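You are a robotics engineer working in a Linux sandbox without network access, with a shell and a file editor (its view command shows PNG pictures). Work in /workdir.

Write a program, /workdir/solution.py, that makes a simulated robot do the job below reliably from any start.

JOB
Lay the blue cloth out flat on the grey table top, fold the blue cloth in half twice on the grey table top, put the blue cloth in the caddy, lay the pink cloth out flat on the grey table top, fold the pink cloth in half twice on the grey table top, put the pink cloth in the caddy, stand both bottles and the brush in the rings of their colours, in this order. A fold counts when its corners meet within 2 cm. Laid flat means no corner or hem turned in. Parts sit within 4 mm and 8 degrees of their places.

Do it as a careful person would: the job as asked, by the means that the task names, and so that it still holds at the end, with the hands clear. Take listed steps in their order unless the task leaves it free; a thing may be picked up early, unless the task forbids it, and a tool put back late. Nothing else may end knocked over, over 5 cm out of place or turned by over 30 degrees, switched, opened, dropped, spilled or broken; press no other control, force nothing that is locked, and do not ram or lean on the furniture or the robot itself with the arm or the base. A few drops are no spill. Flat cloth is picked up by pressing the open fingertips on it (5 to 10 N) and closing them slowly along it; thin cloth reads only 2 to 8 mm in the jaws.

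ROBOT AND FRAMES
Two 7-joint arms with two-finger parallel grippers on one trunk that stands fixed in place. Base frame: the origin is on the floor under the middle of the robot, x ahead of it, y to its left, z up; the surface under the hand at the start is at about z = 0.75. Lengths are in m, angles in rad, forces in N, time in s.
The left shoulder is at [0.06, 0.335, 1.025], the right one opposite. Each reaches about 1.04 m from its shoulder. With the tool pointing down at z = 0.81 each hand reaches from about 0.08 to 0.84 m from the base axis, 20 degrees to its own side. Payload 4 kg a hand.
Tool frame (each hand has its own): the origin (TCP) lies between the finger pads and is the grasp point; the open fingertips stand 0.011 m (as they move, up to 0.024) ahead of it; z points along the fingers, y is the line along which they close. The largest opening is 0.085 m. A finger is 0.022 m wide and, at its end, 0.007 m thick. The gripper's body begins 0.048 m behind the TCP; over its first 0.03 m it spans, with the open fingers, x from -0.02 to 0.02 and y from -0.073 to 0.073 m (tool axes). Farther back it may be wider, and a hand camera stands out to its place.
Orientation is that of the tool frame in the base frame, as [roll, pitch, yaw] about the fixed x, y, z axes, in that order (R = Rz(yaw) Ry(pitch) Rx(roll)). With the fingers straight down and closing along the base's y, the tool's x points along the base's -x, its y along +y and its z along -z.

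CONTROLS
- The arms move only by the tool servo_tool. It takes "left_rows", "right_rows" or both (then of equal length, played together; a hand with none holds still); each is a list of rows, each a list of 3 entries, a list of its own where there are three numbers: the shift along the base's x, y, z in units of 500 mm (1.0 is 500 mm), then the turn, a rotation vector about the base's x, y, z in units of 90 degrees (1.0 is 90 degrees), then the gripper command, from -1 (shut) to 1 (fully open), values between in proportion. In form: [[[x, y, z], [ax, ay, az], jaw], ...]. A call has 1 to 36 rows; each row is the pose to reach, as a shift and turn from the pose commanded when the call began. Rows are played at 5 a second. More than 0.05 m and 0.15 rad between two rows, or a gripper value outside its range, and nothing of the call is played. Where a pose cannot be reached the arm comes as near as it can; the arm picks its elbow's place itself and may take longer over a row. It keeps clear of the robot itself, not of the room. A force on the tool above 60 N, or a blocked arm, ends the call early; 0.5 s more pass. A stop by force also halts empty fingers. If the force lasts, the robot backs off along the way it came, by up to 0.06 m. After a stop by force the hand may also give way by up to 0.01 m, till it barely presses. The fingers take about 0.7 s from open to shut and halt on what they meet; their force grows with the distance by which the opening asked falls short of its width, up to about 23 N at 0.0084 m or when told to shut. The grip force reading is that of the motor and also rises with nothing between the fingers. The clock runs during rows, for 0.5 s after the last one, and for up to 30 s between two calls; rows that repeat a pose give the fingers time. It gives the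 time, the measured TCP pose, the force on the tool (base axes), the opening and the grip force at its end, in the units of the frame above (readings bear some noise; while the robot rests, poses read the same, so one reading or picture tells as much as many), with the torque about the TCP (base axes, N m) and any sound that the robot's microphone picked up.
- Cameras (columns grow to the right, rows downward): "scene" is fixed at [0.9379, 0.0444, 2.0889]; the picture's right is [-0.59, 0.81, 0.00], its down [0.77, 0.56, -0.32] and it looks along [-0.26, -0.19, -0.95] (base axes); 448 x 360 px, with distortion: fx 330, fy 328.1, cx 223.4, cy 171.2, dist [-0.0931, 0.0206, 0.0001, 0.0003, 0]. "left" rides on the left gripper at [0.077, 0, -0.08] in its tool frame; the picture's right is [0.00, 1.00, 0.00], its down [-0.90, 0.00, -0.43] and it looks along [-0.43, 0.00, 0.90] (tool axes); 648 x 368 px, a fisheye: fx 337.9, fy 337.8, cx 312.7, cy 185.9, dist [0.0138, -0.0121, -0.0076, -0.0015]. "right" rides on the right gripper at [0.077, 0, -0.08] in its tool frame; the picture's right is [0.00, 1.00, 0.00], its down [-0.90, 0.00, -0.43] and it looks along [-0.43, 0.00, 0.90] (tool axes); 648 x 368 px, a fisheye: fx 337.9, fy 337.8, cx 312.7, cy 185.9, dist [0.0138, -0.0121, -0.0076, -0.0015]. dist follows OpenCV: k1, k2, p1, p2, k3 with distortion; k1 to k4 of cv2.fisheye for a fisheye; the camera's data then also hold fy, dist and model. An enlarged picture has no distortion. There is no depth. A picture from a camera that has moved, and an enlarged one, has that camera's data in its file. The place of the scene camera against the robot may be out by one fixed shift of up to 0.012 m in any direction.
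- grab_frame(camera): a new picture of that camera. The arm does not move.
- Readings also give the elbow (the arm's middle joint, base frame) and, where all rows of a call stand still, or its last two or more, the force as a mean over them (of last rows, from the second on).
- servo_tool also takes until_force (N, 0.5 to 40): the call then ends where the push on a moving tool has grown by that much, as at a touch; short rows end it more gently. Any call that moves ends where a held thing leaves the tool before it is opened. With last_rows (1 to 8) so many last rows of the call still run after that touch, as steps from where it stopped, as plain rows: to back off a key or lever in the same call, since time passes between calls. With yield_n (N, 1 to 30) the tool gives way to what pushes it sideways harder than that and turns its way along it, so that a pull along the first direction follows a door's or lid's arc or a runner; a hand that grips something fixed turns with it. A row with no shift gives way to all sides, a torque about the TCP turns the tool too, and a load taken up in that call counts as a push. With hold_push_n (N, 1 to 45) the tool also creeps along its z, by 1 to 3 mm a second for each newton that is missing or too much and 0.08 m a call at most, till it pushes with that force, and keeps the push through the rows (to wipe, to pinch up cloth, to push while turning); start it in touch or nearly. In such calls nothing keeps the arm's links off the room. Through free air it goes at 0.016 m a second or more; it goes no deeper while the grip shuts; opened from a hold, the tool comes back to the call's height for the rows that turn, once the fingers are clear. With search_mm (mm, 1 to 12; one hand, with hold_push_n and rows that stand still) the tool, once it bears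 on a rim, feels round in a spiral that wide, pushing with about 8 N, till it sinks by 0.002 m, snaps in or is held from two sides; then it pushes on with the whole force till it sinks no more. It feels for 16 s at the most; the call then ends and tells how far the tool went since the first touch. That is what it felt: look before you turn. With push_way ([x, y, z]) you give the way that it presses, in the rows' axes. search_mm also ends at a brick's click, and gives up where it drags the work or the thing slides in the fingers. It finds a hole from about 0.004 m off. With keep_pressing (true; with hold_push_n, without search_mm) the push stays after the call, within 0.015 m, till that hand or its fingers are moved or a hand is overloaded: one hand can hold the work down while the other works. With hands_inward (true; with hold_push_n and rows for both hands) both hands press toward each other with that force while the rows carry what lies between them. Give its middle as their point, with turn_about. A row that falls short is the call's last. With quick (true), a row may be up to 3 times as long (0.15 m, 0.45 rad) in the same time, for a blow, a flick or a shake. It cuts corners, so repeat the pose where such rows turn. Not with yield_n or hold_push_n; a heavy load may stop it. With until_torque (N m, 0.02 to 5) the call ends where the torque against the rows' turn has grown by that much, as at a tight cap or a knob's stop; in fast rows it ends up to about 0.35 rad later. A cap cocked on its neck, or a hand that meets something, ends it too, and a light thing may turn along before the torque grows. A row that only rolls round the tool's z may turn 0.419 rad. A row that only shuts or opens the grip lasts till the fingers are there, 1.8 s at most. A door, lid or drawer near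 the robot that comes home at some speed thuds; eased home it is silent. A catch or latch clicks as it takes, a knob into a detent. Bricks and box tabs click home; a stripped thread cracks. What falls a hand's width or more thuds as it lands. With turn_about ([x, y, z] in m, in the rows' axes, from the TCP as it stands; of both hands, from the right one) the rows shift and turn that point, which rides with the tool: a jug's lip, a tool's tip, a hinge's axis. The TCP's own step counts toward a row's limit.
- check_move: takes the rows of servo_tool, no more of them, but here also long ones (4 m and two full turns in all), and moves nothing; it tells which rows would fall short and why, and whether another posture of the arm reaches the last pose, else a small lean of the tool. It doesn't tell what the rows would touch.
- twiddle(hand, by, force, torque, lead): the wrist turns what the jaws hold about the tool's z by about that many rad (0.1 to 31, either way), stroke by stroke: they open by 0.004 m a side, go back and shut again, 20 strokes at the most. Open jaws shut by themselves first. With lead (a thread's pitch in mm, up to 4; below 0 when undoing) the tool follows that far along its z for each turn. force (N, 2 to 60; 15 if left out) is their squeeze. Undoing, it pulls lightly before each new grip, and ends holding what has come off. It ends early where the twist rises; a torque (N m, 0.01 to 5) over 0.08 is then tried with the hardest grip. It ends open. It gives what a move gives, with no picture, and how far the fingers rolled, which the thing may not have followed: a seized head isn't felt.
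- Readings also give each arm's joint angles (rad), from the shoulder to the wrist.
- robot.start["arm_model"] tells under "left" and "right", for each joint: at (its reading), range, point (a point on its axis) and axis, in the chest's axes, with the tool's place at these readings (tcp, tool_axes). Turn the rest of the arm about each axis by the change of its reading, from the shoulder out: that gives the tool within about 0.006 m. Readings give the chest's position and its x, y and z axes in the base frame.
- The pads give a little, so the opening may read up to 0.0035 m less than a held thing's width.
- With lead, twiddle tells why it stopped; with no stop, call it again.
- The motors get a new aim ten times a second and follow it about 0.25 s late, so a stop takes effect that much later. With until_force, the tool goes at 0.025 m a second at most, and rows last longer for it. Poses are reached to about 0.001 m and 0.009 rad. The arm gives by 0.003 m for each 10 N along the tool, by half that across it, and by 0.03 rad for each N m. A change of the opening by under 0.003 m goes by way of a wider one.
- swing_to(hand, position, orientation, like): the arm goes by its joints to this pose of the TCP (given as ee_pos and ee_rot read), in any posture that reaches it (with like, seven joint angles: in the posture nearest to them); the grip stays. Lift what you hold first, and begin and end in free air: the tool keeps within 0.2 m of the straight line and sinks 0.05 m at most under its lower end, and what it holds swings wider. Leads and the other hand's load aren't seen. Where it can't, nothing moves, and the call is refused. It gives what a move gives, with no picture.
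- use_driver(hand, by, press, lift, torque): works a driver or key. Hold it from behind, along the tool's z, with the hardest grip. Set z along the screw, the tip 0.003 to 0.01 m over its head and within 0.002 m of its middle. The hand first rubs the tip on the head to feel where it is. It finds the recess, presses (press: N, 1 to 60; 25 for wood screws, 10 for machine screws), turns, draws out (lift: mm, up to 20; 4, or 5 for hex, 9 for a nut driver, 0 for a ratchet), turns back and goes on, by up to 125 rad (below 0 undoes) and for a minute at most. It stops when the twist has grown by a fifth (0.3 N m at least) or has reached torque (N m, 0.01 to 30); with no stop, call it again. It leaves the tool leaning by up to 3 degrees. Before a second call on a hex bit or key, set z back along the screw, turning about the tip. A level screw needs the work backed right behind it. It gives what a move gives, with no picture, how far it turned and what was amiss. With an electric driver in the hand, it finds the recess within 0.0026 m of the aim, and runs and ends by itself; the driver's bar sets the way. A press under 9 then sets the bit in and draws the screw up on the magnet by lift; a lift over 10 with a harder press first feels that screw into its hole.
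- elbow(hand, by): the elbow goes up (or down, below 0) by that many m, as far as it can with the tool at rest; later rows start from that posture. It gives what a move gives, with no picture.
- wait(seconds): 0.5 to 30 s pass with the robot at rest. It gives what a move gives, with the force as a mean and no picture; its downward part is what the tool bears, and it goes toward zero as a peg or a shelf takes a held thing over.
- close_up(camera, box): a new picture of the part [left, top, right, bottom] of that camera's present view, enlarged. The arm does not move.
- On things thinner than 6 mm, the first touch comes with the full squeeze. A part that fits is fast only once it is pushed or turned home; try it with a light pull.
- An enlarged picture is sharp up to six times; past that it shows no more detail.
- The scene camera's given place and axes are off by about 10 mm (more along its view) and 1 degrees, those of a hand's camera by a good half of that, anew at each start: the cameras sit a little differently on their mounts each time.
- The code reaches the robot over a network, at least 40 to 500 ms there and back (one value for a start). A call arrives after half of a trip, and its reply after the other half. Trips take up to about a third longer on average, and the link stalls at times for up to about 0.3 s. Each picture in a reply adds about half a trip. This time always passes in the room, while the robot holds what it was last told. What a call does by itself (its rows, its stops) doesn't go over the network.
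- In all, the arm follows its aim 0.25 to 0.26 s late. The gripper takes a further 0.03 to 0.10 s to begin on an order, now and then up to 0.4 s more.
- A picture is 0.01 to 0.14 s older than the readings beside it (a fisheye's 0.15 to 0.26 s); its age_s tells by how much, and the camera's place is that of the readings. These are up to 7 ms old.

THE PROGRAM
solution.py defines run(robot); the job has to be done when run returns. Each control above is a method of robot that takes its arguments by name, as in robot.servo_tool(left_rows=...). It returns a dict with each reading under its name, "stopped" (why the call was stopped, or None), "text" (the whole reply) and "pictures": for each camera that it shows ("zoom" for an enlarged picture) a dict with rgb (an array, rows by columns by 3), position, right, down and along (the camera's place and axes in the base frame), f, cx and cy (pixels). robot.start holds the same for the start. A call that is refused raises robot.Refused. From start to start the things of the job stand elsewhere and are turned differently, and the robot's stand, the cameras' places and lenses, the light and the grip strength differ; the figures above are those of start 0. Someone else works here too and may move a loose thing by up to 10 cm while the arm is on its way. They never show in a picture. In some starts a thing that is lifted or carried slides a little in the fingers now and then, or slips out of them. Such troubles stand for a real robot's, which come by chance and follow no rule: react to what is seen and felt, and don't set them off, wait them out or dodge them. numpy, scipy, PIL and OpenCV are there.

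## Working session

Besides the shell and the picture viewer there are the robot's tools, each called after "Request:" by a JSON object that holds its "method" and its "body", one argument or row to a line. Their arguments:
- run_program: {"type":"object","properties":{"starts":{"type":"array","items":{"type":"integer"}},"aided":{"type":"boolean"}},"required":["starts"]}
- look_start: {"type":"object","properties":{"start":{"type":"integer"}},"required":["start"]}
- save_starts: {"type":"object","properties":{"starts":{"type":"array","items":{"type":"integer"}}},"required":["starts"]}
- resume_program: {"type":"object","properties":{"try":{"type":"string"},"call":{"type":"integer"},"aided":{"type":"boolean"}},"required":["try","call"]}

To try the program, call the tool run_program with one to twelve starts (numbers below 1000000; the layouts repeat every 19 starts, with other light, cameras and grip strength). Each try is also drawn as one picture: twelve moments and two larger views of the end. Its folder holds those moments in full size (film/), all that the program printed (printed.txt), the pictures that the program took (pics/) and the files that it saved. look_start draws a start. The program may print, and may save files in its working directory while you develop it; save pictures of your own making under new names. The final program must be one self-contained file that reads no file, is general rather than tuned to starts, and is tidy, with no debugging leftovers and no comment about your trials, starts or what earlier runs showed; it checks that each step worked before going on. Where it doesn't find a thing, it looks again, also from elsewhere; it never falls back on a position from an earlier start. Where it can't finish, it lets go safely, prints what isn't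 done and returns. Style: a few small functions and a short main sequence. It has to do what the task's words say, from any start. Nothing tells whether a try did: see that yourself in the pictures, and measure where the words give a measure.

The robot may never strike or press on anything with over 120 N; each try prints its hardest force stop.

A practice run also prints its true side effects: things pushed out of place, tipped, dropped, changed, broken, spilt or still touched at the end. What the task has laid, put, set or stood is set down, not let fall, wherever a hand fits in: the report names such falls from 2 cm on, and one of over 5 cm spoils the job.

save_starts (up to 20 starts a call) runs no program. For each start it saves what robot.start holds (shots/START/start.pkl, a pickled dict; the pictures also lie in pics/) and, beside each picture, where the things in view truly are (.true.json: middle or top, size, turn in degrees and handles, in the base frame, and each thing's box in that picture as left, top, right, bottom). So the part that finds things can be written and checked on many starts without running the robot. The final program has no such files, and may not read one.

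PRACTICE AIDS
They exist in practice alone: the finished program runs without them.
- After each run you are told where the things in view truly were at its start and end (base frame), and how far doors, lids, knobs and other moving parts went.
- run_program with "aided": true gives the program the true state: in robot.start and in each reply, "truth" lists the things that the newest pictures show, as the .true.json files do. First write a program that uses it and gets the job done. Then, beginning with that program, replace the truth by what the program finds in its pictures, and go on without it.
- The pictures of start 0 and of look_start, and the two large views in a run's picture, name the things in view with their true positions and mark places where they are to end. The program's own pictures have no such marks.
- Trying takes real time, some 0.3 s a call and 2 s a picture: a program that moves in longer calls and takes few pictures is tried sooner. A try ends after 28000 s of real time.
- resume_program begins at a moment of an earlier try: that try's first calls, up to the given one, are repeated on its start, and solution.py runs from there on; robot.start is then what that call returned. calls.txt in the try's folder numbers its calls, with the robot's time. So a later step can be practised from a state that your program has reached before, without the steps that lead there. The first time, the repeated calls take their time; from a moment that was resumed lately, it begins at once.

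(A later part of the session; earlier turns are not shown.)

```bash
cd /workdir; cat dev/a_core.py dev/b_see.py; cat dev/mk.sh; cat dev/parts.sh; cat dev/k.py; ls dev
```

```text
"""Flattens, folds and stows two cloths, then stands two bottles and a brush in their rings.

A pose is [x, y, z of the shut fingertips, yaw, tip toward x, tip toward y, opening], its angles in degrees.
"""
import itertools
import re
from collections import namedtuple
from contextlib import suppress

import cv2
import numpy as np
from scipy.ndimage import gaussian_filter1d, minimum_filter1d
from scipy.optimize import least_squares, minimize
from scipy.spatial.transform import Rotation

TABLE = 0.75
OPEN = 0.085
HANDS = ("left", "right")
SIDE = {"left": 1, "right": -1}
OTHER = {"left": "right", "right": "left", "blue": "pink", "pink": "blue"}
SHOULDER = {hand: np.array([0.06, 0.335 * SIDE[hand], 1.025]) for hand in HANDS}
ARM_LENGTH, FOLDED_ARM, HAND_LENGTH, FINGERTIP, FINGER = 0.715, 0.255, 0.334, 0.024, 0.022
X, Y, Z = np.eye(3)
# Side offset and yaw of a resting hand. A high yaw keeps the left elbow in, clear of the wall.
REST = {"left": (0.23, 250), "right": (-0.3, -150)}
BRISK = dict(speed=0.35, spin=16, quick=True)


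class Unfinished(Exception):
    """A step of the job could not be done."""


# ---------------------------------------------------------------- geometry

def norm(v):
    return np.linalg.norm(v, axis=-1)


def unit(v):
    return np.asarray(v, float) / (norm(v)[..., None] + 1e-12)


def across(v):
    return np.array([-v[1], v[0]])


def heading(degrees):
    return np.array([np.cos(np.radians(degrees)), np.sin(np.radians(degrees))])


def bearing(v):
    return np.degrees(np.arctan2(v[1], v[0]))


def rotated(v, degrees):
    return norm(v) * heading(bearing(v) + degrees)


def nearest(angle, to, period=360):
    return to + (angle - to + period / 2) % period - period / 2


def at(xy, height):
    return np.array([xy[0], xy[1], TABLE + height])


def attitude(yaw, tip_x=0.0, tip_y=0.0):
    """Fingers down, then tipped; at yaw 0 they close along y and the camera is on the robot's side."""
    return (Rotation.from_rotvec([tip_y, -tip_x, 0], degrees=True)
            * Rotation.from_euler("ZY", [yaw, 180], degrees=True))


def make_pose(xy, height, yaw, tip=(0, 0), opening=0.0):
    return np.array([*at(xy, height), yaw, *tip, opening])


def changed(pose, shift=(0, 0), rise=0.0, tip=(0, 0), opening=None):
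    return pose + [*shift, rise, 0, *tip, 0 if opening is None else opening - pose[6]]


def outward(hand, xy):
    return unit(np.asarray(xy[:2]) - SHOULDER[hand][:2])


def behind(pose, distance):
    return pose[:3] - distance * attitude(*pose[3:6]).apply(Z)


def stretch(hand, pose):
    return norm(behind(pose, HAND_LENGTH) - SHOULDER[hand])


def in_reach(hand, pose):
    return FOLDED_ARM < stretch(hand, pose) < ARM_LENGTH


def reaching(hand, pose):
    """The pose with the fingers tipped away from the shoulder as far as it takes to reach it."""
    poses = [changed(pose, tip=tip * outward(hand, pose)) for tip in range(0, 70, 3)]
    return next((pose for pose in poses if stretch(hand, pose) < ARM_LENGTH), poses[-1])


def handy(hand, xy, yaw):
    """A yaw that closes the fingers as nearly that way as the wrist allows with the elbow kept in."""
    most = 320 + SIDE[hand] * bearing(outward(hand, xy))
    return SIDE[hand] * np.clip(nearest(SIDE[hand] * yaw, (205 + most) / 2, 180), 205, most)


# ---------------------------------------------------------------- the robot

class Rig:
    """The robot, with the commanded pose of each hand and the measured error of each camera mount."""

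    def __init__(self, robot):
        self.robot, self.reply = robot, robot.start
        self.pose, self.mount, self.last_picture = {}, {}, None
        self.slip = 0.0  # how far the held part has slid down
        self.between = self.reply["left_ee_pos"][1] - REST["left"][0]
        for hand in HANDS:
            yaw = SIDE[hand] * (160 - np.degrees(self.reply[hand + "_joint angles"][6]))
            self.read_pose(hand, yaw, min(OPEN, self.width(hand)))

    def width(self, hand):
        return self.reply[hand + "_width"]

    def measured(self, hand):
        turn = Rotation.from_euler("xyz", self.reply[hand + "_ee_rot"])
        return self.reply[hand + "_ee_pos"] + FINGERTIP * turn.apply(Z), turn

    def read_pose(self, hand, near_yaw, opening):
        place, turn = self.measured(hand)
        fingers = turn.apply(Z)
        tip = unit(fingers[:2]) * np.degrees(np.arccos(np.clip(-fingers[2], -1, 1)))
        yaw = bearing((attitude(0) * attitude(0, *tip).inv() * turn).apply(-X))
        self.pose[hand] = np.array([*place, nearest(yaw, near_yaw), *tip, opening])

    def miss(self, hand, pose):
        """How far the hand is from a pose, a turn counted over a lever of 0.13 m."""
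        place, turn = self.measured(hand)
        return max(norm(place - pose[:3]), 0.13 * (turn * attitude(*pose[3:6]).inv()).magnitude())

    def rows(self, paths):
        def row(start, pose):
            turn = (attitude(*pose[3:6]) * attitude(*start[3:6]).inv()).as_rotvec()
            shift, jaw = behind(pose, FINGERTIP) - behind(start, FINGERTIP), np.clip(2 * pose[6] / OPEN - 1, -1, 1)
            return [(shift / 0.5).tolist(), (turn / (np.pi / 2)).tolist(), float(jaw)]
        return {hand + "_rows": [row(self.pose[hand], pose) for pose in path] for hand, path in paths.items()}

    def sampled(self, paths, speed, spin):
        paths = {hand: np.vstack([self.pose[hand], *path]) for hand, path in paths.items()}
        legs = np.array([np.diff(path, axis=0) for path in paths.values()])
        counts = np.maximum(norm(legs[..., :3]) * 5 / speed, norm(legs[..., 3:6]) / spin).max(axis=0)
        knots = np.r_[0, np.cumsum(np.maximum(1, np.ceil(counts)))]
        return {hand: np.array([np.interp(np.arange(1, knots[-1] + 1), knots, c) for c in path.T]).T
                for hand, path in paths.items()}

    def move(self, paths, speed=0.22, spin=7, **options):
        """Takes one hand or both through their lists of poses; tells whether they arrived.

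        Fingers that press on cloth go on if some of it slips from between them."""
        paths = self.sampled(paths, speed, spin)
        self.reply = self.robot.servo_tool(**self.rows({hand: path[:36] for hand, path in paths.items()}), **options)
        stop = self.reply["stopped"] or ""
        for hand, path in paths.items():
            self.pose[hand] = last = path[:36][-1]
            settled = speed <= 0.1 or f"{hand} hand" in self.reply["text"]
            if stop or self.miss(hand, last) > (0.0018 if settled else 0.008):
                self.read_pose(hand, last[3], last[6])
        slip = "hold_push_n" in options and re.search(r"row (\d+).*left the tool", stop)
        if stop and not slip:
            return False
        remains = {hand: path[int(slip[1]) if slip else 36:] for hand, path in paths.items()}
        if any(map(len, remains.values())):
            return self.move(remains, speed, spin, **options)
        return all(self.miss(hand, path[-1]) < 0.012 for hand, path in paths.items())

    def wait(self, seconds):
        self.reply = self.robot.wait(seconds=seconds)

    def raise_elbow(self, hand):
        with suppress(self.robot.Refused):
            self.reply = self.robot.elbow(hand=hand, by=0.15)

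    def picture(self, camera, box=None):
        reply = self.robot.close_up(camera=camera, box=box) if box else self.robot.grab_frame(camera=camera)
        self.last_picture = remounted(reply["pictures"]["zoom" if box else camera], self.mount.get(camera, np.zeros(6)))
        return self.last_picture


def rest_pose(rig, hand):
    return make_pose((0.52, rig.between + REST[hand][0]), 0.26, REST[hand][1], opening=OPEN)


def travel(rig, goals, height=0.12):
    """Takes hands up, over and down to their goals, and a hand with none to rest; tells whether they arrived."""
    resting = [h for h in HANDS if h not in goals and rig.miss(h, rest_pose(rig, h)) > 0.02]
    ends = {h: goals.get(h, rest_pose(rig, h)) for h in HANDS}

    def above(hand, poses):
        pose, gap = poses[hand], (poses[hand] - poses[OTHER[hand]])[:2]
        return reaching(hand, changed(pose, unit(gap) * max(0, 0.2 - norm(gap)) / 2, max(0, TABLE + height - pose[2])))
    paths = {h: [above(h, rig.pose), above(h, ends), ends[h]] for h in [*goals, *resting]}
    if paths:
        rig.move(paths, **BRISK)
    for hand in resting:
        if has_wandered(rig, hand):
            straighten(rig, hand)
    return all(rig.miss(hand, goal) < 0.012 for hand, goal in goals.items())


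def has_wandered(rig, hand):
    """Whether a resting arm has lost its plain posture."""
    joints, most = rig.reply[hand + "_joint angles"], 1.4 if hand == "left" else 0.7
    return rig.miss(hand, rest_pose(rig, hand)) > 0.02 or joints[1] < 0.1 or not -0.6 < joints[2] < most


def straighten(rig, hand):
    """Swings a resting arm back to its plain posture."""
    pose = rest_pose(rig, hand)
    with suppress(rig.robot.Refused):
        rig.reply = rig.robot.swing_to(hand=hand, position=behind(pose, FINGERTIP).tolist(),
                                       orientation=attitude(*pose[3:6]).as_euler("xyz").tolist(),
                                       like=[0.3, 0.4, 0.1, 1.4, 0, 1.35, float(np.radians(160 - abs(pose[3])))])
    rig.read_pose(hand, pose[3], rig.pose[hand][6])


# ---------------------------------------------------------------- cameras

CAMERA_ON_TOOL = np.array([0.077, 0.0, -0.08 - FINGERTIP])
WIDE, NARROW = [130, 30, 496, 230], [170, 20, 456, 240]
LEFT_VIEW = dict(yaw=180, slant=(-5, 14), distance=0.36)
# Hue, its tolerance and the least saturation, in OpenCV's units.
COLOURS = {"blue": (106, 9, 95), "pink": (169, 9, 50), "pale teal": (87, 10, 42),
           "teal": (87, 8, 75), "red": (1, 5, 85), "yellow": (23, 7, 100)}


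def axes(pic):
    return np.array([pic["right"], pic["down"], pic["along"]])


def remounted(pic, error):
    """The picture with its camera shifted and turned by the error of the mount."""
    right, down, along = Rotation.from_rotvec(error[3:]).as_matrix().T @ axes(pic)
    return dict(pic, position=pic["position"] + error[:3] @ axes(pic), right=right, down=down, along=along)


def lens(pic):
    matrix = np.array([[pic["f"], 0, pic["cx"]], [0, pic.get("fy", pic["f"]), pic["cy"]], [0, 0, 1]])
    return cv2.fisheye if pic.get("model") == "fisheye" else cv2, matrix, np.array(pic.get("dist", [0.0] * 4))


def rays(pic, pixels):
    model, matrix, dist = lens(pic)
    flat = model.undistortPoints(np.asarray(pixels, float).reshape(-1, 1, 2), matrix, dist).reshape(-1, 2)
    return unit(flat @ axes(pic)[:2] + pic["along"])


def on_plane(pic, pixels, height):
    way = rays(pic, pixels)
    return (pic["position"] + way * (TABLE + height - pic["position"][2]) / np.minimum(way[:, 2:], -0.01))[:, :2]


def pixels_of(pic, points):
    """Where points are in a picture that has no distortion."""
    seen = (points - pic["position"]) @ axes(pic).T
    return pic["f"] * seen[..., :2] / np.maximum(seen[..., 2:], 0.01) + [pic["cx"], pic["cy"]]


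def colour_mask(pic, colour):
    """Pixels of that colour, after the cast that the grey things show is taken out."""
    rgb = cv2.GaussianBlur(pic["rgb"], (0, 0), 0.8)
    grey = cv2.inRange(cv2.cvtColor(rgb, cv2.COLOR_RGB2HSV), (0, 0, 50), (180, 80, 245))
    cast = np.array(cv2.mean(rgb, grey)[:3]) + 1
    hsv = cv2.cvtColor((rgb * (cast.min() / cast)).astype(np.uint8), cv2.COLOR_RGB2HSV).astype(int)
    hue, tolerance, saturation = COLOURS[colour]
    near = np.abs((hsv[..., 0] - hue + 90) % 180 - 90) <= tolerance
    return (near & (hsv[..., 1] >= saturation) & (hsv[..., 2] >= 18)).astype(np.uint8)


def view(rig, hand, xy, distance=0.42, yaw=90, slant=(0, 0), box=WIDE):
    """A hand camera's picture of a place on the table, from as nearly above as the arm reaches."""
    def pose(extra):
        tip = slant + extra * outward(hand, xy) - 15 * heading(yaw * SIDE[hand])
        gaze = attitude(yaw * SIDE[hand], *tip).apply(CAMERA_ON_TOOL + distance * np.array([-0.259, 0, 0.966]))
        return np.array([*(at(xy, 0) - gaze), yaw * SIDE[hand], *tip, OPEN])
    poses = [pose(extra) for extra in range(0, 46, 3)]
    goal = next((p for p in poses if stretch(hand, p) < ARM_LENGTH), poses[-1])
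    travel(rig, {hand: goal})
    rig.wait(0.5)
    return rig.picture(hand, box)


def outlooks(rig, xy):
    """The hands' pictures of the table round xy, from one place after another."""
    for shift in ((0, 0), (0, -0.15), (-0.15, 0), (0.15, 0), (0, 0.3), (0, 0.6)):
        spot = np.add(xy, np.multiply(shift, (1, np.sign(rig.between - xy[1]))))
        yield view(rig, "left", spot, **LEFT_VIEW) if spot[1] > rig.between + 0.1 else view(rig, "right", spot)


def features(pic):
    grey = cv2.createCLAHE(4.0, (8, 8)).apply(cv2.cvtColor(pic["rgb"], cv2.COLOR_RGB2GRAY))
    points, codes = cv2.SIFT_create(4000, contrastThreshold=0.01).detectAndCompute(grey, None)
    return np.array([point.pt for point in points]), codes


def matches(first, second):
    pairs = [a for a, b in cv2.BFMatcher().knnMatch(first[1], second[1], 2) if a.distance < 0.75 * b.distance]
    return first[0][[m.queryIdx for m in pairs]], second[0][[m.trainIdx for m in pairs]]


def calibrate(rig, hand, xy):
    """Finds the mount error with which four views of the cloth's weave at xy agree."""
    yaws = (30, 80, 130, 200) if hand == "right" else (290, 255, 215, 175)
    views = zip((0.3, 0.24, 0.36, 0.27), yaws, ((20, 0), (0, -10 * SIDE[hand]), (0, 0), (-8, 0)))
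    pics = [view(rig, hand, xy, *style, NARROW) for style in views]
    found = [features(pic) for pic in pics]
    pairs = [(i, j, *matches(found[i], found[j])) for i, j in itertools.combinations(range(len(pics)), 2)]

    def gaps(error):
        true = [remounted(pic, error) for pic in pics]
        return np.concatenate([0.05 * error] + [
            unit(np.cross(rays(true[i], a), rays(true[j], b))) @ (true[i]["position"] - true[j]["position"])
            for i, j, a, b in pairs if len(a)])
    error = np.zeros(6)
    for scale in (0.003, 0.0005):
        error = least_squares(gaps, error, loss="cauchy", f_scale=scale).x
    if np.sum(np.abs(gaps(error)) < 0.0005) > 100 and norm(error[:3]) < 0.035 and norm(error[3:]) < 0.05:
        rig.mount[hand] = error
cd /workdir; cat dev/[a-h]_*.py "$@" dev/debug.py > solution.py; python3 -c "import solution"; rm -f log.txt; python3 -m pyflakes solution.py 2>/dev/null | grep -v redefinition
for d in /workdir/runs/$1*; do echo $d; sed -n '/^ring_in/,$p' $d/log.txt | grep -h "^NOTE\|^WIDTHS\|^pick_part.*False\|^seat_part.*None\|^raise\|SOUND\|TEXT" | grep -v "went since" | sed 's/(,\([^,]*\),.*->/\1/; s/TEXT.*| stopped/STOP/; s/TEXT right joints allow[^|]*//; s/NOTE //;s/; the comm.*//' | cut -c1-110 | tr '\n' ';'; echo; done
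import sys; sys.path.insert(0,'/workdir/dev')
from ortho import *
# k.py run cols px crop s:k ...
r,cols,n=sys.argv[1],int(sys.argv[2]),int(sys.argv[3]); L,T,R,B=map(float,sys.argv[4].split(',')); ims=[]
for f in sys.argv[5:]:
    s,k=f.split(':'); p=load(f'/workdir/runs/{r}_start{s}/k{int(k):03d}.pkl')
    m=p['rgb'][...,::-1]; H,W=m.shape[:2]
    m=m[int(T*H):int(B*H),int(L*W):int(R*W)]; m=cv2.resize(m,(n,int(n*m.shape[0]/m.shape[1])) if not ims else ims[0].shape[1::-1],interpolation=cv2.INTER_AREA)
    m=cv2.convertScaleAbs(m,alpha=min(2,135/m.mean())); cv2.putText(m,f,(3,14),0,0.5,(0,255,0),1); ims.append(m)
ims+=[ims[0]*0]*(-len(ims)%cols)
cv2.imwrite('/workdir/pics/m.png',np.vstack([np.hstack(ims[i:i+cols]) for i in range(0,len(ims),cols)]))
a_core.py
all.py
b.sh
b_see.py
bb.sh
brief.py
c_cloth.py
cal.py
cb.py
cb2.py
chk.py
crn.py
d_fold.py
debug.py
e_parts.py
ears.py
f_stand.py
ferr.py
final.py
flats.py
h2.py
held.py
hem.py
k.py
land.py
last.sh
lay.py
m_main.py
mk.sh
mont.py
obl.py
off.py
old
opt.py
ortho.py
parts.sh
pick.py
pm.py
pred.py
ps.py
raw.py
res.py
sheet.py
show.sh
st3.py
stw.py
sub.py
tg.py
undef.py
v.sh
ver.py
ver2.py
ver3.py
ver4.py
wid.py
x.py
x_blue.py
x_parts.py
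x_rep.py
y.py
z.py
```

```bash
cd /workdir; for s in 122 129 114; do echo == $s; cut -c1-220 runs/099_start$s/log.txt | head -70; ls runs/099_start$s; done
```

```text
== 122
   #1 t=5 w2 travel right 0.610 -0.382 1.050 -90 -0 15 0.085 miss 0 w 0.0852 F [0.2, -0.1, 0.1] q -0.5 0.7 -0.6 0.9 0.1 1.7 1.6 elb -0.47  
   #1 t=5 w2 travel left 0.520 0.172 1.010 250 0 0 0.085 miss 1 w 0.0853 F [-0.7, -0.7, 0.2] q 1.0 0.7 1.3 1.4 -0.6 1.6 -1.0 elb 0.11  
   #3 pic 0 right
caddy_in (pic) -> [0.5227, -0.27, 0.2628]
   #4 t=8 w5 travel right 0.599 -0.431 1.050 -90 -0 15 0.085 miss 1 w 0.0852 F [-0.1, -0.1, -0.5] q -0.6 0.7 -0.6 0.9 0.1 1.7 1.7 elb -0.48  
   #6 pic 1 right
caddy_in (pic) -> [0.5226, -0.2689, 0.2398]
   #7 t=12 w9 travel left 0.520 0.251 1.010 250 0 0 0.085 miss 1 w 0.0853 F [-0.8, -2.1, 0.4] q 0.9 0.6 1.3 1.4 -0.6 1.5 -0.8 elb 0.14  
   #7 t=12 w9 travel right 0.520 -0.279 1.010 -150 0 0 0.085 miss 1 w 0.0852 F [0.6, 0.6, -0.8] q 0.2 0.4 0.2 1.4 -0.1 1.3 0.5 elb -0.30  
   #8 pic 2 scene
locate_cloth (, blue) -> [0.4143, 0.3245]
  SWING {'hand': 'left', 'by': 0.15} [0.211, 0.244, 1.4057]
   #10 t=16 w11 travel left 0.388 0.265 0.986 180 10 14 0.085 miss 1 w 0.0853 F [0.7, 0.0, 0.2] q 0.8 0.1 0.3 2.0 0.3 1.1 -0.6 elb 0.31  
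   #12 pic 3 left
see_cloth (, blue, [0.4143, 0.3245], left) -> arr
SEEN k003 #12 t=17 blue cover 0.31 [[135, 148, 181, 144], [21, 3, 24, 19], 14] [[0.393, 0.299, 0.751], [0.368, 0.232, 0.751], [0.343, 0.324, 0.782], [0.433, 0.421, 0.751]] 0.29 0.798
  SWING {'hand': 'left', 'by': 0.15} [0.0795, 0.3147, 1.4442]
   #14 t=21 w15 travel left 0.416 0.396 0.780 238 0 0 0.050 miss 1 w 0.0505 F [-0.4, -0.1, -0.3] q 0.1 0.6 0.5 2.1 -0.4 0.6 -0.4 elb 0.30  
   #15 t=22 w16 gather left 0.416 0.396 0.749 238 0 0 0.050 miss 1 w 0.0505 F [0.6, 1.2, 0.8] q 0.1 0.6 0.4 2.1 -0.5 0.5 -0.3 elb 0.31  
   #16 t=26 w24 gather left 0.416 0.396 0.752 238 0 0 0.000 miss 1 w 0.0021 F [-0.1, 1.0, 8.6] q 0.1 0.6 0.4 2.1 -0.5 0.5 -0.3 elb 0.31  
   #17 t=27 w27 gather left 0.416 0.396 0.772 238 0 0 0.000 miss 4 w 0.0021 F [0.6, -0.4, 0.4] q 0.1 0.6 0.4 2.1 -0.5 0.5 -0.4 elb 0.31  
gather (, {left: ([0.4156, 0.3961, 0.75, 238.225, 0.0, 0.0, 0.05], [0.4156, 0.3961, 0.75, 238.225, 0.0, 0.0, 0.05], [0.4156, 0.3961, 0.75, 238.225, 0.0, 0.0, 0.05], [0.4156, 0.3961, 0.75, 238.225, 0.0, 0.0, 0.0429], [0.4
WIDTHS [0.0021]
   #18 t=29 w30 withdraw right 0.520 -0.359 1.010 -150 0 0 0.085 miss 1 w 0.0852 F [0.2, 0.9, 0.4] q 0.1 0.4 0.2 1.4 -0.1 1.3 0.7 elb -0.32  
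   #19 t=33 w42 trail left 0.500 -0.089 1.120 205 18 -17 0.000 miss 2 w 0.0021 F [0.6, -0.3, -0.3] q 1.0 0.4 0.4 1.2 -0.2 1.2 -1.1 elb 0.20  
   #20 t=38 w54 trail left 0.500 0.171 0.759 205 0 0 0.000 miss 1 w 0.0021 F [0.6, -0.6, 1.4] q 0.5 0.7 0.3 1.8 -0.3 0.7 -0.5 elb 0.19  
   #21 t=41 w59 let_go left 0.500 0.234 0.789 205 0 0 0.035 miss 1 w 0.035 F [0.0, 0.6, 0.3] q 0.4 0.6 0.3 1.8 -0.3 0.7 -0.4 elb 0.24  
   #22 t=43 w60 travel right 0.500 -0.026 1.050 -90 -0 15 0.085 miss 1 w 0.0852 F [-0.8, 0.3, 0.0] q 0.4 0.4 -0.1 1.2 -0.2 1.3 1.1 elb -0.27  
   #22 t=43 w60 travel left 0.520 0.251 1.010 250 0 0 0.085 miss 1 w 0.0849 F [1.1, 0.9, 0.7] q 0.5 0.4 0.6 1.4 -0.2 1.4 -1.2 elb 0.25  
   #24 pic 4 right
see_cloth (, blue, [0.5, 0.0211]) -> arr
SEEN k004 #24 t=44 blue cover 0.41 [[224, 181, 153, 268], [84, 2, 20, 1], 49] [[0.472, 0.041, 0.751], [0.465, -0.059, 0.755], [0.511, -0.026, 0.761], [0.501, 0.228, 0.751]] 0.4 0.799
   #25 t=46 w64 travel right 0.451 0.057 0.933 -30 7 7 0.085 miss 0 w 0.0852 F [-0.1, -0.3, 0.3] q 0.6 0.5 -0.3 1.5 0.2 1.0 1.7 elb -0.22  
   #27 pic 5 right
   #28 t=50 w68 travel right 0.482 0.014 0.860 -80 -3 25 0.085 miss 1 w 0.0852 F [0.1, 0.0, -1.0] q 0.2 0.7 -0.3 1.6 -0.3 0.7 1.5 elb -0.28  
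   #30 pic 6 right
   #31 t=53 w70 travel right 0.444 0.045 0.990 -130 10 11 0.085 miss 1 w 0.0852 F [-0.2, 0.6, 0.7] q 1.2 0.4 0.7 1.5 -0.4 1.0 0.4 elb -0.17  
   #33 pic 7 right
   #34 t=57 w73 travel right 0.451 0.097 0.904 -200 6 -5 0.085 miss 1 w 0.0852 F [1.2, 0.3, 0.5] q 1.4 1.0 1.2 1.2 -0.8 1.4 -0.7 elb 0.01  
   #36 pic 8 right
calibrate (, right, [0.4744, 0.081]) -> None
MOUNT {right: [-0.0008, -0.0027, -0.0015, 0.0006, 0.0031, -0.0014]}
   #37 t=63 w78 travel right 0.523 -0.446 1.050 -90 -0 15 0.085 miss 1 w 0.0852 F [0.4, 0.2, 0.1] q -0.8 0.6 -0.8 1.2 0.1 1.6 1.7 elb -0.50  
   #39 pic 9 right
ring_in (pic, red) -> [0.6, -0.3786]
part_in (pic, red, [0.6, -0.3786]) -> [0.4134, -0.5277]
part_in (pic, teal, [0.663, -0.3824]) -> [0.4823, -0.4727]
part_in (pic, yellow, [0.543, -0.3769]) -> [0.356, -0.4668]
   #40 t=66 w81 travel right 0.525 -0.442 1.050 -90 -0 15 0.085 miss 1 w 0.0852 F [-0.2, -0.3, -1.3] q -0.8 0.6 -0.8 1.2 0.1 1.6 1.7 elb -0.50  
   #42 pic 10 right
ring_in (pic, red) -> [0.6002, -0.3785]
part_in (pic, red, [0.6002, -0.3785]) -> [0.4138, -0.5275]
part_in (pic, teal, [0.6633, -0.3822]) -> [0.4824, -0.4728]
part_in (pic, yellow, [0.5432, -0.3767]) -> [0.3561, -0.4669]
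   #43 t=69 w84 travel right 0.344 -0.544 0.885 -90 -0 18 0.000 miss 2 w 0.0001 F [0.8, 2.0, 1.0] q -1.3 0.6 -0.7 1.8 0.1 1.1 2.1 elb -0.55  
   #45 pic 11 right
part_in (pic, red, [0.6002, -0.3785]) -> [0.4155, -0.5265]
   #46 t=73 w87 travel right 0.415 -0.522 0.885 -90 -0 18 0.054 miss 2 w 0.0545 F [0.8, 0.7, -0.2] q -1.2 0.6 -0.7 1.7 0.2 1.1 2.0 elb -0.56  
   #47 t=77 w89 lower right 0.415 -0.522 0.796 -90 -0 18 0.054 miss 0 w 0.0545 F [0.6, 1.1, -0.4] q -1.1 0.8 -0.7 1.8 0.2 0.9 2.0 elb -0.60  
   #48 t=81 w92 grasp right 0.415 -0.522 0.796 -90 -0 18 0.000 miss 1 w 0.0298 F [-0.6, -0.3, 0.2] q -1.1 0.8 -0.7 1.8 0.2 0.9 2.0 elb -0.59  
WIDTHS [0.0298]
pick_part (, red, [0.4138, -0.5275], -90, [0.6002, -0.3785]) -> True
  SOUND heard: thud
   #49 t=87 w95 carry right 0.580 -0.439 0.929 -180 18 0 0.000 miss 1 w 0.0003 F [-0.8, -0.2, 0.1] q -0.4 0.4 -0.3 1.7 0.0 0.7 0.2 elb -0.41 NOTOK in row 21 (right hand): the held thing left the tool; the commanded pose
     TEXT right joints allow a turn about the tool's z of: [4.189, -3.665] | heard: thud | stopped in row 21 (right hand): the held thing left the tool; the commanded pose is now the measured one
seat_part (, red, [0.5243, -0.2648, 0.2398], {teal: [0.4824, -0.4728], yellow: [0.3561, -0.4669]}) -> None
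   #50 t=89 w96 release right 0.580 -0.438 0.938 -180 18 0 0.050 miss 1 w 0.0501 F [-0.3, -0.5, -0.2] q -0.4 0.4 -0.3 1.7 0.0 0.7 0.2 elb -0.41  
   #51 t=91 w98 travel right 0.525 -0.442 1.050 -90 -0 15 0.085 miss 1 w 0.0852 F [-0.1, 0.2, -0.5] q -1.0 0.8 -1.4 1.2 0.6 1.7 1.3 elb -0.59  
   #53 pic 12 right
ring_in (pic, red) -> [0.6002, -0.3788]
calls.txt
film
film.png
k000.pkl
k001.pkl
k002.pkl
k003.pkl
k004.pkl
k005.pkl
k006.pkl
k007.pkl
k008.pkl
k009.pkl
k010.pkl
k011.pkl
k012.pkl
k013.pkl
k014.pkl
k015.pkl
k016.pkl
k017.pkl
k018.pkl
k019.pkl
k020.pkl
k021.pkl
k022.pkl
k023.pkl
k024.pkl
k025.pkl
k026.pkl
k027.pkl
k028.pkl
k029.pkl
log.txt
pics
printed.txt
solution.py
== 129
   #1 t=5 w2 travel right 0.610 -0.382 1.050 -90 -0 15 0.085 miss 1 w 0.0853 F [-0.3, 0.5, 0.1] q -0.5 0.7 -0.5 0.9 0.1 1.7 1.6 elb -0.45  
   #1 t=5 w2 travel left 0.520 0.201 1.010 250 0 0 0.085 miss 1 w 0.0851 F [0.6, -0.5, 0.1] q 1.0 0.7 1.3 1.4 -0.6 1.5 -0.9 elb 0.12  
   #3 pic 0 right
caddy_in (pic) -> [0.58, -0.2144, -0.3676]
   #4 t=9 w6 travel right 0.655 -0.376 1.050 -90 -0 15 0.085 miss 1 w 0.0853 F [0.3, 0.1, 0.0] q -0.4 0.8 -0.5 0.6 0.1 1.8 1.6 elb -0.44  
   #6 pic 1 right
caddy_in (pic) -> [0.5791, -0.214, -0.0625]
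   #7 t=14 w9 travel left 0.520 0.306 1.010 250 0 0 0.085 miss 2 w 0.0851 F [-0.6, -0.1, 0.5] q 0.8 0.6 1.3 1.5 -0.6 1.5 -0.7 elb 0.16  
   #7 t=14 w9 travel right 0.520 -0.224 1.010 -150 0 0 0.085 miss 5 w 0.0853 F [1.0, -0.1, 0.4] q 0.5 0.4 0.5 1.4 -0.2 1.4 0.5 elb -0.25  
   #8 pic 2 scene
locate_cloth (, blue) -> [0.5232, 0.4367]
  SWING {'hand': 'left', 'by': 0.15} [0.215, 0.2634, 1.4088]
   #10 t=20 w12 travel left 0.497 0.378 0.986 180 10 14 0.085 miss 2 w 0.0851 F [-0.1, -0.2, 0.7] q 0.3 0.2 0.3 1.8 0.2 1.0 -0.2 elb 0.31  
   #12 pic 3 left
see_cloth (, blue, [0.5232, 0.4367], left) -> arr
SEEN k003 #12 t=21 blue cover 0.32 [[108, 162, 179, 144], [6, 16, 25, 25], 20] [[0.477, 0.447, 0.751], [0.496, 0.372, 0.75], [0.45, 0.409, 0.789], [0.533, 0.511, 0.751]] 0.3 0.794
  SWING {'hand': 'left', 'by': 0.15} [0.1545, 0.3058, 1.4379]
   #14 t=26 w16 travel left 0.519 0.509 0.780 234 0 0 0.050 miss 3 w 0.0498 F [-0.6, 0.0, -0.1] q -0.2 0.7 0.3 1.7 -0.3 0.8 -0.3 elb 0.38  
   #15 t=29 w19 gather left 0.519 0.509 0.749 234 0 0 0.050 miss 2 w 0.0498 F [-0.6, 0.1, 0.4] q -0.2 0.8 0.3 1.7 -0.3 0.7 -0.3 elb 0.38  
   #16 t=38 w39 gather left 0.519 0.509 0.752 234 0 0 0.000 miss 3 w 0.0086 F [-0.5, 1.4, 9.4] q -0.2 0.8 0.3 1.7 -0.3 0.7 -0.3 elb 0.38  
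   #17 t=40 w42 gather left 0.519 0.509 0.772 234 0 0 0.000 miss 6 w 0.008 F [-0.8, 0.1, 0.0] q -0.2 0.8 0.3 1.7 -0.3 0.8 -0.3 elb 0.38  
gather (, {left: ([0.5193, 0.5088, 0.75, 234.1103, 0.0, 0.0, 0.05], [0.5193, 0.5088, 0.75, 234.1103, 0.0, 0.0, 0.05], [0.5193, 0.5088, 0.75, 234.1103, 0.0, 0.0, 0.05], [0.5193, 0.5088, 0.75, 234.1103, 0.0, 0.0, 0.0429], 
WIDTHS [0.008]
   #18 t=42 w46 withdraw right 0.520 -0.304 1.010 -150 0 0 0.085 miss 2 w 0.0853 F [0.3, 0.0, 0.0] q 0.4 0.4 0.5 1.4 -0.2 1.4 0.6 elb -0.28  
   #19 t=46 w55 trail left 0.522 -0.034 1.120 205 20 -16 0.000 miss 3 w 0.008 F [-0.3, -0.2, -1.2] q 0.7 0.3 0.1 1.3 -0.1 1.1 -1.0 elb 0.24  
   #20 t=50 w64 trail left 0.522 0.226 0.759 205 0 0 0.000 miss 2 w 0.008 F [0.1, -0.4, 0.6] q 0.3 0.7 0.1 1.8 -0.2 0.7 -0.5 elb 0.25  
   #21 t=53 w72 let_go left 0.522 0.288 0.789 205 0 0 0.035 miss 1 w 0.0351 F [-0.4, 0.4, -0.1] q 0.2 0.7 0.1 1.8 -0.1 0.7 -0.4 elb 0.29  
   #22 t=56 w73 travel right 0.522 0.029 1.050 -90 -0 15 0.085 miss 5 w 0.0853 F [-0.2, -0.3, 0.0] q 0.6 0.5 0.1 1.1 -0.3 1.4 1.1 elb -0.21  
   #22 t=56 w73 travel left 0.520 0.306 1.010 250 0 0 0.085 miss 1 w 0.0849 F [-0.4, -0.5, 1.2] q 0.3 0.4 0.4 1.4 -0.1 1.3 -1.1 elb 0.29  
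   #24 pic 4 right
see_cloth (, blue, [0.5221, 0.076]) -> arr
SEEN k004 #24 t=57 blue cover 0.36 [[113, 288, 148, 159], [14, 14, 27, 1], 26] [[0.52, 0.116, 0.751], [0.485, -0.001, 0.751], [0.564, 0.156, 0.751], [0.549, 0.26, 0.751]] 0.36 0.801
   #25 t=60 w77 travel right 0.482 0.121 0.933 -30 7 7 0.085 miss 2 w 0.0853 F [0.1, 0.1, 0.6] q 0.8 0.7 -0.1 1.2 0.0 1.1 1.8 elb -0.15  
   #27 pic 5 right
   #28 t=64 w80 travel right 0.513 0.078 0.860 -80 -3 25 0.085 miss 1 w 0.0853 F [0.7, 0.1, -0.5] q 0.5 0.7 -0.1 1.4 -0.5 0.8 1.5 elb -0.21  
   #30 pic 6 right
   #31 t=69 w83 travel right 0.475 0.108 0.990 -130 10 11 0.085 miss 1 w 0.0853 F [-0.4, 0.1, 0.6] q 1.3 0.6 0.9 1.3 -0.6 1.2 0.5 elb -0.08  
   #33 pic 7 right
   #34 t=74 w87 travel right 0.482 0.161 0.904 -200 6 -5 0.085 miss 2 w 0.0853 F [0.1, 0.2, 0.0] q 1.3 1.1 1.1 0.8 -0.8 1.6 -0.9 elb 0.02  
   #36 pic 8 right
calibrate (, right, [0.505, 0.1444]) -> None
MOUNT {right: [-0.0037, -0.0016, -0.0054, -0.0051, -0.0044, -0.0212]}
   #37 t=82 w93 travel right 0.579 -0.391 1.050 -90 -0 15 0.085 miss 4 w 0.0853 F [0.3, 0.6, -0.2] q -0.7 0.7 -1.0 1.0 0.3 1.6 1.5 elb -0.51  
   #39 pic 9 right
ring_in (pic, red) -> [0.648, -0.3264]
part_in (pic, red, [0.648, -0.3264]) -> [0.4774, -0.4793]
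part_in (pic, teal, [0.711, -0.3305]) -> [0.6508, -0.4743]
part_in (pic, yellow, [0.5911, -0.3243]) -> None
   #40 t=86 w96 travel right 0.579 -0.541 1.050 -90 -0 15 0.085 miss 2 w 0.0853 F [0.7, 0.2, -0.2] q -0.8 0.9 -0.9 0.7 0.4 1.8 1.8 elb -0.56  
   #42 pic 10 right
part_in (pic, yellow, [0.5911, -0.3243]) -> [0.5874, -0.3994]
   #43 t=92 w100 travel right 0.520 -0.224 1.010 -150 0 0 0.085 miss 5 w 0.0853 F [-0.5, -0.8, 0.0] q 0.5 0.4 0.4 1.4 -0.2 1.4 0.4 elb -0.26  
   #44 pic 11 scene
locate_cloth (, blue) -> [0.5384, 0.14]
  SWING {'hand': 'left', 'by': 0.15} [0.2108, 0.2882, 1.4144]
   #46 t=96 w103 travel left 0.512 0.081 0.986 180 10 14 0.085 miss 2 w 0.0849 F [-0.5, -0.6, 0.2] q 0.8 0.5 0.1 1.3 0.3 1.3 -0.7 elb 0.19  
   #48 pic 12 left
see_cloth (, blue, [0.5384, 0.14], left) -> arr
SEEN k012 #48 t=98 blue cover 0.37 [[112, 288, 153, 159], [13, 11, 31, 1], 29] [[0.52, 0.116, 0.751], [0.485, -0.001, 0.751], [0.564, 0.156, 0.751], [0.549, 0.26, 0.751]] 0.36 0.801
  SWING {'hand': 'left', 'by': 0.15} [0.2175, 0.19, 1.3905]
   #50 t=102 w107 travel left 0.524 0.256 0.780 269 0 0 0.050 miss 2 w 0.0499 F [-0.2, 0.8, 0.0] q 0.4 0.7 0.3 1.8 -0.3 0.7 -1.4 elb 0.24  
   #51 t=104 w109 gather left 0.524 0.256 0.749 269 0 0 0.050 miss 1 w 0.0499 F [0.8, 0.7, 2.1] q 0.4 0.8 0.3 1.8 -0.4 0.7 -1.4 elb 0.23  
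   #52 t=109 w118 gather left 0.524 0.256 0.752 269 0 0 0.000 miss 2 w 0.0026 F [-1.8, 0.1, 8.0] q 0.4 0.7 0.3 1.8 -0.4 0.7 -1.4 elb 0.23  
   #53 t=110 w121 gather left 0.524 0.256 0.772 269 0 0 0.000 miss 6 w 0.0026 F [-0.5, 1.2, -0.6] q 0.4 0.7 0.3 1.8 -0.3 0.7 -1.4 elb 0.23  
gather (, {left: ([0.5238, 0.2564, 0.75, 268.7216, 0.0, 0.0, 0.05], [0.5238, 0.2564, 0.75, 268.7216, 0.0, 0.0, 0.05], [0.5238, 0.2564, 0.75, 268.7216, 0.0, 0.0, 0.05], [0.5238, 0.2564, 0.75, 268.7216, 0.0, 0.0, 0.0429], 
WIDTHS [0.0026]
   #54 t=113 w131 trail left 0.673 0.338 1.120 270 25 0 0.000 miss 2 w 0.0026 F [0.6, 0.1, 0.2] q 0.3 0.4 0.5 1.2 -0.3 1.2 -1.4 elb 0.29  
   #55 t=117 w142 trail left 0.523 0.338 0.759 270 0 0 0.000 miss 2 w 0.0026 F [-0.6, 0.4, 0.2] q 0.2 0.7 0.3 1.8 -0.4 0.7 -1.2 elb 0.28  
   #56 t=120 w149 let_go left 0.460 0.338 0.789 270 0 0 0.035 miss 2 w 0.0355 F [-0.4, -0.6, 0.3] q 0.2 0.6 0.4 2.0 -0.3 0.6 -1.2 elb 0.28  
NOTE knock polish bottle
calls.txt
film
film.png
k000.pkl
k001.pkl
k002.pkl
k003.pkl
k004.pkl
k005.pkl
k006.pkl
k007.pkl
k008.pkl
k009.pkl
k010.pkl
k011.pkl
k012.pkl
k013.pkl
k014.pkl
k015.pkl
k016.pkl
k017.pkl
k018.pkl
k019.pkl
k020.pkl
k021.pkl
k022.pkl
k023.pkl
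k024.pkl
k025.pkl
k026.pkl
k027.pkl
k028.pkl
k029.pkl
k030.pkl
k031.pkl
k032.pkl
k033.pkl
k034.pkl
k035.pkl
k036.pkl
k037.pkl
k038.pkl
k039.pkl
k040.pkl
k041.pkl
k042.pkl
k043.pkl
k044.pkl
k045.pkl
k046.pkl
k047.pkl
k048.pkl
k049.pkl
k050.pkl
k051.pkl
k052.pkl
log.txt
pics
printed.txt
solution.py
== 114
   #1 t=5 w2 travel right 0.610 -0.382 1.050 -90 -0 15 0.085 miss 2 w 0.0849 F [0.5, -0.1, -0.2] q -0.6 0.8 -0.9 0.9 0.3 1.7 1.5 elb -0.49  
   #1 t=5 w2 travel left 0.520 0.045 1.010 250 0 0 0.085 miss 2 w 0.085 F [0.2, -0.8, 1.0] q 1.0 0.7 1.0 1.1 -0.6 1.6 -1.4 elb 0.10  
   #3 pic 0 right
caddy_in (pic) -> [0.5685, -0.3668, 0.7736]
   #4 t=8 w5 travel right 0.630 -0.523 1.050 -90 3 14 0.085 miss 3 w 0.0849 F [-0.5, -0.4, 0.9] q -0.6 0.9 -0.8 0.5 0.4 1.9 1.8 elb -0.53  
   #6 pic 1 right
caddy_in (pic) -> [0.5689, -0.3664, 0.4495]
   #7 t=12 w8 travel left 0.520 0.200 1.010 250 0 0 0.085 miss 3 w 0.085 F [0.6, -0.1, 0.1] q 0.9 0.5 1.0 1.4 -0.5 1.4 -1.1 elb 0.17  
   #7 t=12 w8 travel right 0.520 -0.330 1.010 -150 0 0 0.085 miss 2 w 0.0849 F [0.2, -0.8, -0.3] q 0.0 0.4 0.1 1.4 -0.0 1.3 0.6 elb -0.33  
   #8 pic 2 scene
locate_cloth (, blue) -> [0.4617, 0.2749]
  SWING {'hand': 'left', 'by': 0.15} [0.2125, 0.2362, 1.4054]
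   #10 t=16 w11 travel left 0.436 0.216 0.986 180 10 14 0.085 miss 1 w 0.085 F [-0.2, -0.2, -0.7] q 0.7 0.2 0.2 1.8 0.3 1.1 -0.6 elb 0.27  
   #12 pic 3 left
see_cloth (, blue, [0.4617, 0.2749], left) -> arr
SEEN k003 #12 t=17 blue cover 0.32 [[149, 168, 157, 169], [34, 2, 37, 1], 18] [[0.471, 0.272, 0.751], [0.48, 0.179, 0.751], [0.438, 0.265, 0.786], [0.472, 0.394, 0.752]] 0.31 0.798
  SWING {'hand': 'left', 'by': 0.15} [0.1281, 0.2752, 1.4345]
   #14 t=20 w14 travel left 0.468 0.359 0.780 263 0 0 0.050 miss 3 w 0.0505 F [1.3, 0.4, 0.3] q 0.2 0.6 0.4 2.0 -0.4 0.6 -1.0 elb 0.28  
   #15 t=22 w15 gather left 0.468 0.359 0.749 263 0 0 0.050 miss 1 w 0.0504 F [-0.7, 0.1, -0.1] q 0.2 0.7 0.4 2.0 -0.4 0.6 -0.9 elb 0.29  
   #16 t=25 w21 gather left 0.468 0.359 0.752 263 0 0 0.000 miss 1 w 0.0017 F [0.3, -0.4, 8.6] q 0.2 0.7 0.4 2.0 -0.4 0.6 -0.9 elb 0.29  
   #17 t=26 w23 gather left 0.468 0.359 0.772 263 0 0 0.000 miss 4 w 0.0017 F [-0.1, -0.6, -0.1] q 0.2 0.6 0.4 2.0 -0.4 0.6 -1.0 elb 0.29  
gather (, {left: ([0.4682, 0.3595, 0.75, 262.5517, 0.0, 0.0, 0.05], [0.4682, 0.3595, 0.75, 262.5517, 0.0, 0.0, 0.05], [0.4682, 0.3595, 0.75, 262.5517, 0.0, 0.0, 0.05], [0.4682, 0.3595, 0.75, 262.5517, 0.0, 0.0, 0.0429], 
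WIDTHS [0.0017]
   #18 t=27 w26 withdraw right 0.520 -0.410 1.010 -150 0 0 0.085 miss 2 w 0.0849 F [0.0, 0.1, 0.5] q -0.1 0.4 0.1 1.4 -0.0 1.3 0.7 elb -0.35  
   #19 t=31 w35 trail left 0.512 -0.140 1.120 205 17 -18 0.000 miss 2 w 0.0017 F [0.4, 0.3, -0.8] q 0.9 0.5 0.2 1.0 -0.1 1.2 -1.2 elb 0.18  
   #20 t=35 w44 trail left 0.512 0.120 0.759 205 0 0 0.000 miss 2 w 0.0017 F [-0.7, -0.3, -0.2] q 0.5 0.8 0.2 1.7 -0.2 0.7 -0.7 elb 0.18  
   #21 t=37 w48 let_go left 0.512 0.182 0.789 205 0 0 0.035 miss 1 w 0.0351 F [-0.3, -0.3, 1.1] q 0.4 0.7 0.2 1.7 -0.2 0.7 -0.6 elb 0.22  
   #22 t=40 w50 travel right 0.512 -0.077 1.050 -90 -0 15 0.085 miss 0 w 0.0849 F [0.3, -0.1, -0.6] q 0.2 0.4 -0.3 1.3 -0.1 1.3 1.2 elb -0.30  
   #22 t=40 w50 travel left 0.520 0.200 1.010 250 0 0 0.085 miss 2 w 0.0853 F [-0.3, 0.4, 0.9] q 0.5 0.4 0.4 1.4 -0.2 1.4 -1.3 elb 0.24  
   #24 pic 4 right
see_cloth (, blue, [0.5119, -0.03]) -> arr
SEEN k004 #24 t=41 blue cover 0.33 [[172, 224, 145, 219], [60, 3, 23, 1], 22] [[0.541, -0.027, 0.766], [0.441, -0.09, 0.751], [0.549, -0.044, 0.751], [0.516, 0.154, 0.751]] 0.33 0.799
   #25 t=43 w52 travel right 0.454 -0.004 0.933 -30 7 7 0.085 miss 2 w 0.0849 F [0.0, 0.0, 0.3] q 0.4 0.5 -0.5 1.6 0.2 0.9 1.7 elb -0.27  
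   #27 pic 5 right
   #28 t=46 w55 travel right 0.485 -0.047 0.860 -80 -3 25 0.085 miss 2 w 0.0849 F [-1.0, 0.0, 0.2] q 0.0 0.6 -0.4 1.7 -0.3 0.7 1.6 elb -0.33  
   #30 pic 6 right
   #31 t=49 w58 travel right 0.447 -0.017 0.990 -130 10 11 0.085 miss 1 w 0.0849 F [-0.1, 0.4, -0.2] q 1.0 0.3 0.5 1.7 -0.3 1.0 0.4 elb -0.22  
   #33 pic 7 right
   #34 t=52 w60 travel right 0.454 0.036 0.904 -200 6 -5 0.085 miss 2 w 0.0849 F [-0.6, 0.0, -0.4] q 1.5 1.0 1.4 1.4 -0.8 1.4 -0.5 elb 0.02  
   #36 pic 8 right
calibrate (, right, [0.4772, 0.0196]) -> None
MOUNT {right: [0.0002, -0.0028, -0.0073, -0.0083, 0.0103, -0.0003]}
   #37 t=58 w65 travel right 0.570 -0.544 1.050 -90 -0 15 0.085 miss 5 w 0.0849 F [0.2, -0.5, -0.3] q -0.7 0.8 -0.6 0.7 0.2 1.8 1.9 elb -0.54  
   #39 pic 9 right
ring_in (pic, red) -> [0.6497, -0.4784]
part_in (pic, red, [0.6497, -0.4784]) -> [0.6203, -0.5831]
part_in (pic, teal, [0.7128, -0.4819]) -> [0.379, -0.5551]
part_in (pic, yellow, [0.5927, -0.4769]) -> [0.4412, -0.6448]
   #40 t=61 w67 travel right 0.574 -0.542 1.050 -90 -0 15 0.085 miss 4 w 0.0849 F [-0.4, 0.9, -1.0] q -0.7 0.8 -0.6 0.7 0.2 1.8 1.8 elb -0.53  
   #42 pic 10 right
ring_in (pic, red) -> [0.6503, -0.4782]
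part_in (pic, red, [0.6503, -0.4782]) -> [0.6204, -0.5827]
part_in (pic, teal, [0.7134, -0.4817]) -> [0.379, -0.5549]
part_in (pic, yellow, [0.5933, -0.4766]) -> [0.4417, -0.6441]
   #43 t=65 w71 travel right 0.604 -0.513 0.885 -180 18 0 0.000 miss 1 w 0.0003 F [-0.5, -0.4, -1.0] q -0.1 0.6 0.4 1.7 -0.5 0.7 0.8 elb -0.37  
   #45 pic 11 right
part_in (pic, red, [0.6503, -0.4782]) -> [0.619, -0.5835]
   #46 t=68 w74 travel right 0.623 -0.584 0.885 -180 18 0 0.054 miss 2 w 0.0534 F [0.3, 0.0, 0.7] q -0.3 0.7 0.4 1.5 -0.5 0.8 0.9 elb -0.41  
   #47 t=72 w77 lower right 0.623 -0.584 0.796 -180 18 0 0.054 miss 0 w 0.0534 F [0.0, 0.1, -0.8] q -0.3 0.8 0.3 1.6 -0.6 0.6 1.0 elb -0.43  
   #48 t=74 w79 grasp right 0.623 -0.584 0.796 -180 18 0 0.000 miss 1 w 0.0296 F [1.0, 0.6, -0.3] q -0.3 0.8 0.3 1.6 -0.6 0.6 1.0 elb -0.43  
WIDTHS [0.0296]
pick_part (, red, [0.6204, -0.5827], -180, [0.6503, -0.4782]) -> True
   #49 t=76 w80 carry right 0.630 -0.538 0.848 -180 18 0 0.000 miss 2 w 0.0296 F [-0.5, 0.6, -0.5] q -0.2 0.7 0.3 1.6 -0.6 0.7 0.8 elb -0.39  
   #51 pic 12 right
ring_in (pic, red) -> [0.6474, -0.4783]
NOTE foot [0. 0. 0.]
   #52 t=79 w84 carry right 0.651 -0.478 0.848 -180 18 0 0.000 miss 2 w 0.0296 F [-0.4, -0.6, -0.9] q -0.1 0.7 0.4 1.6 -0.6 0.7 0.7 elb -0.35  
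NOTE amiss [ 1.3 -1.3]
   #54 t=81 w85 set_down right 0.650 -0.477 0.844 -180 18 0 0.000 miss 1 w 0.0296 F [-1.0, -0.3, 0.5] q -0.1 0.7 0.4 1.6 -0.6 0.7 0.7 elb -0.35  
   #55 t=83 w87 lower right 0.650 -0.477 0.798 -180 18 0 0.000 miss 21 w 0.0296 F [1.0, -0.9, -0.1] q -0.1 0.7 0.3 1.6 -0.6 0.6 0.8 elb -0.36 NOTOK in row 8 (right hand): the force on the tool changed by as much as was a
calls.txt
film
film.png
k000.pkl
k001.pkl
k002.pkl
k003.pkl
k004.pkl
k005.pkl
k006.pkl
k007.pkl
k008.pkl
k009.pkl
k010.pkl
k011.pkl
k012.pkl
k013.pkl
k014.pkl
k015.pkl
k016.pkl
k017.pkl
k018.pkl
k019.pkl
k020.pkl
k021.pkl
k022.pkl
log.txt
pics
printed.txt
solution.py
```

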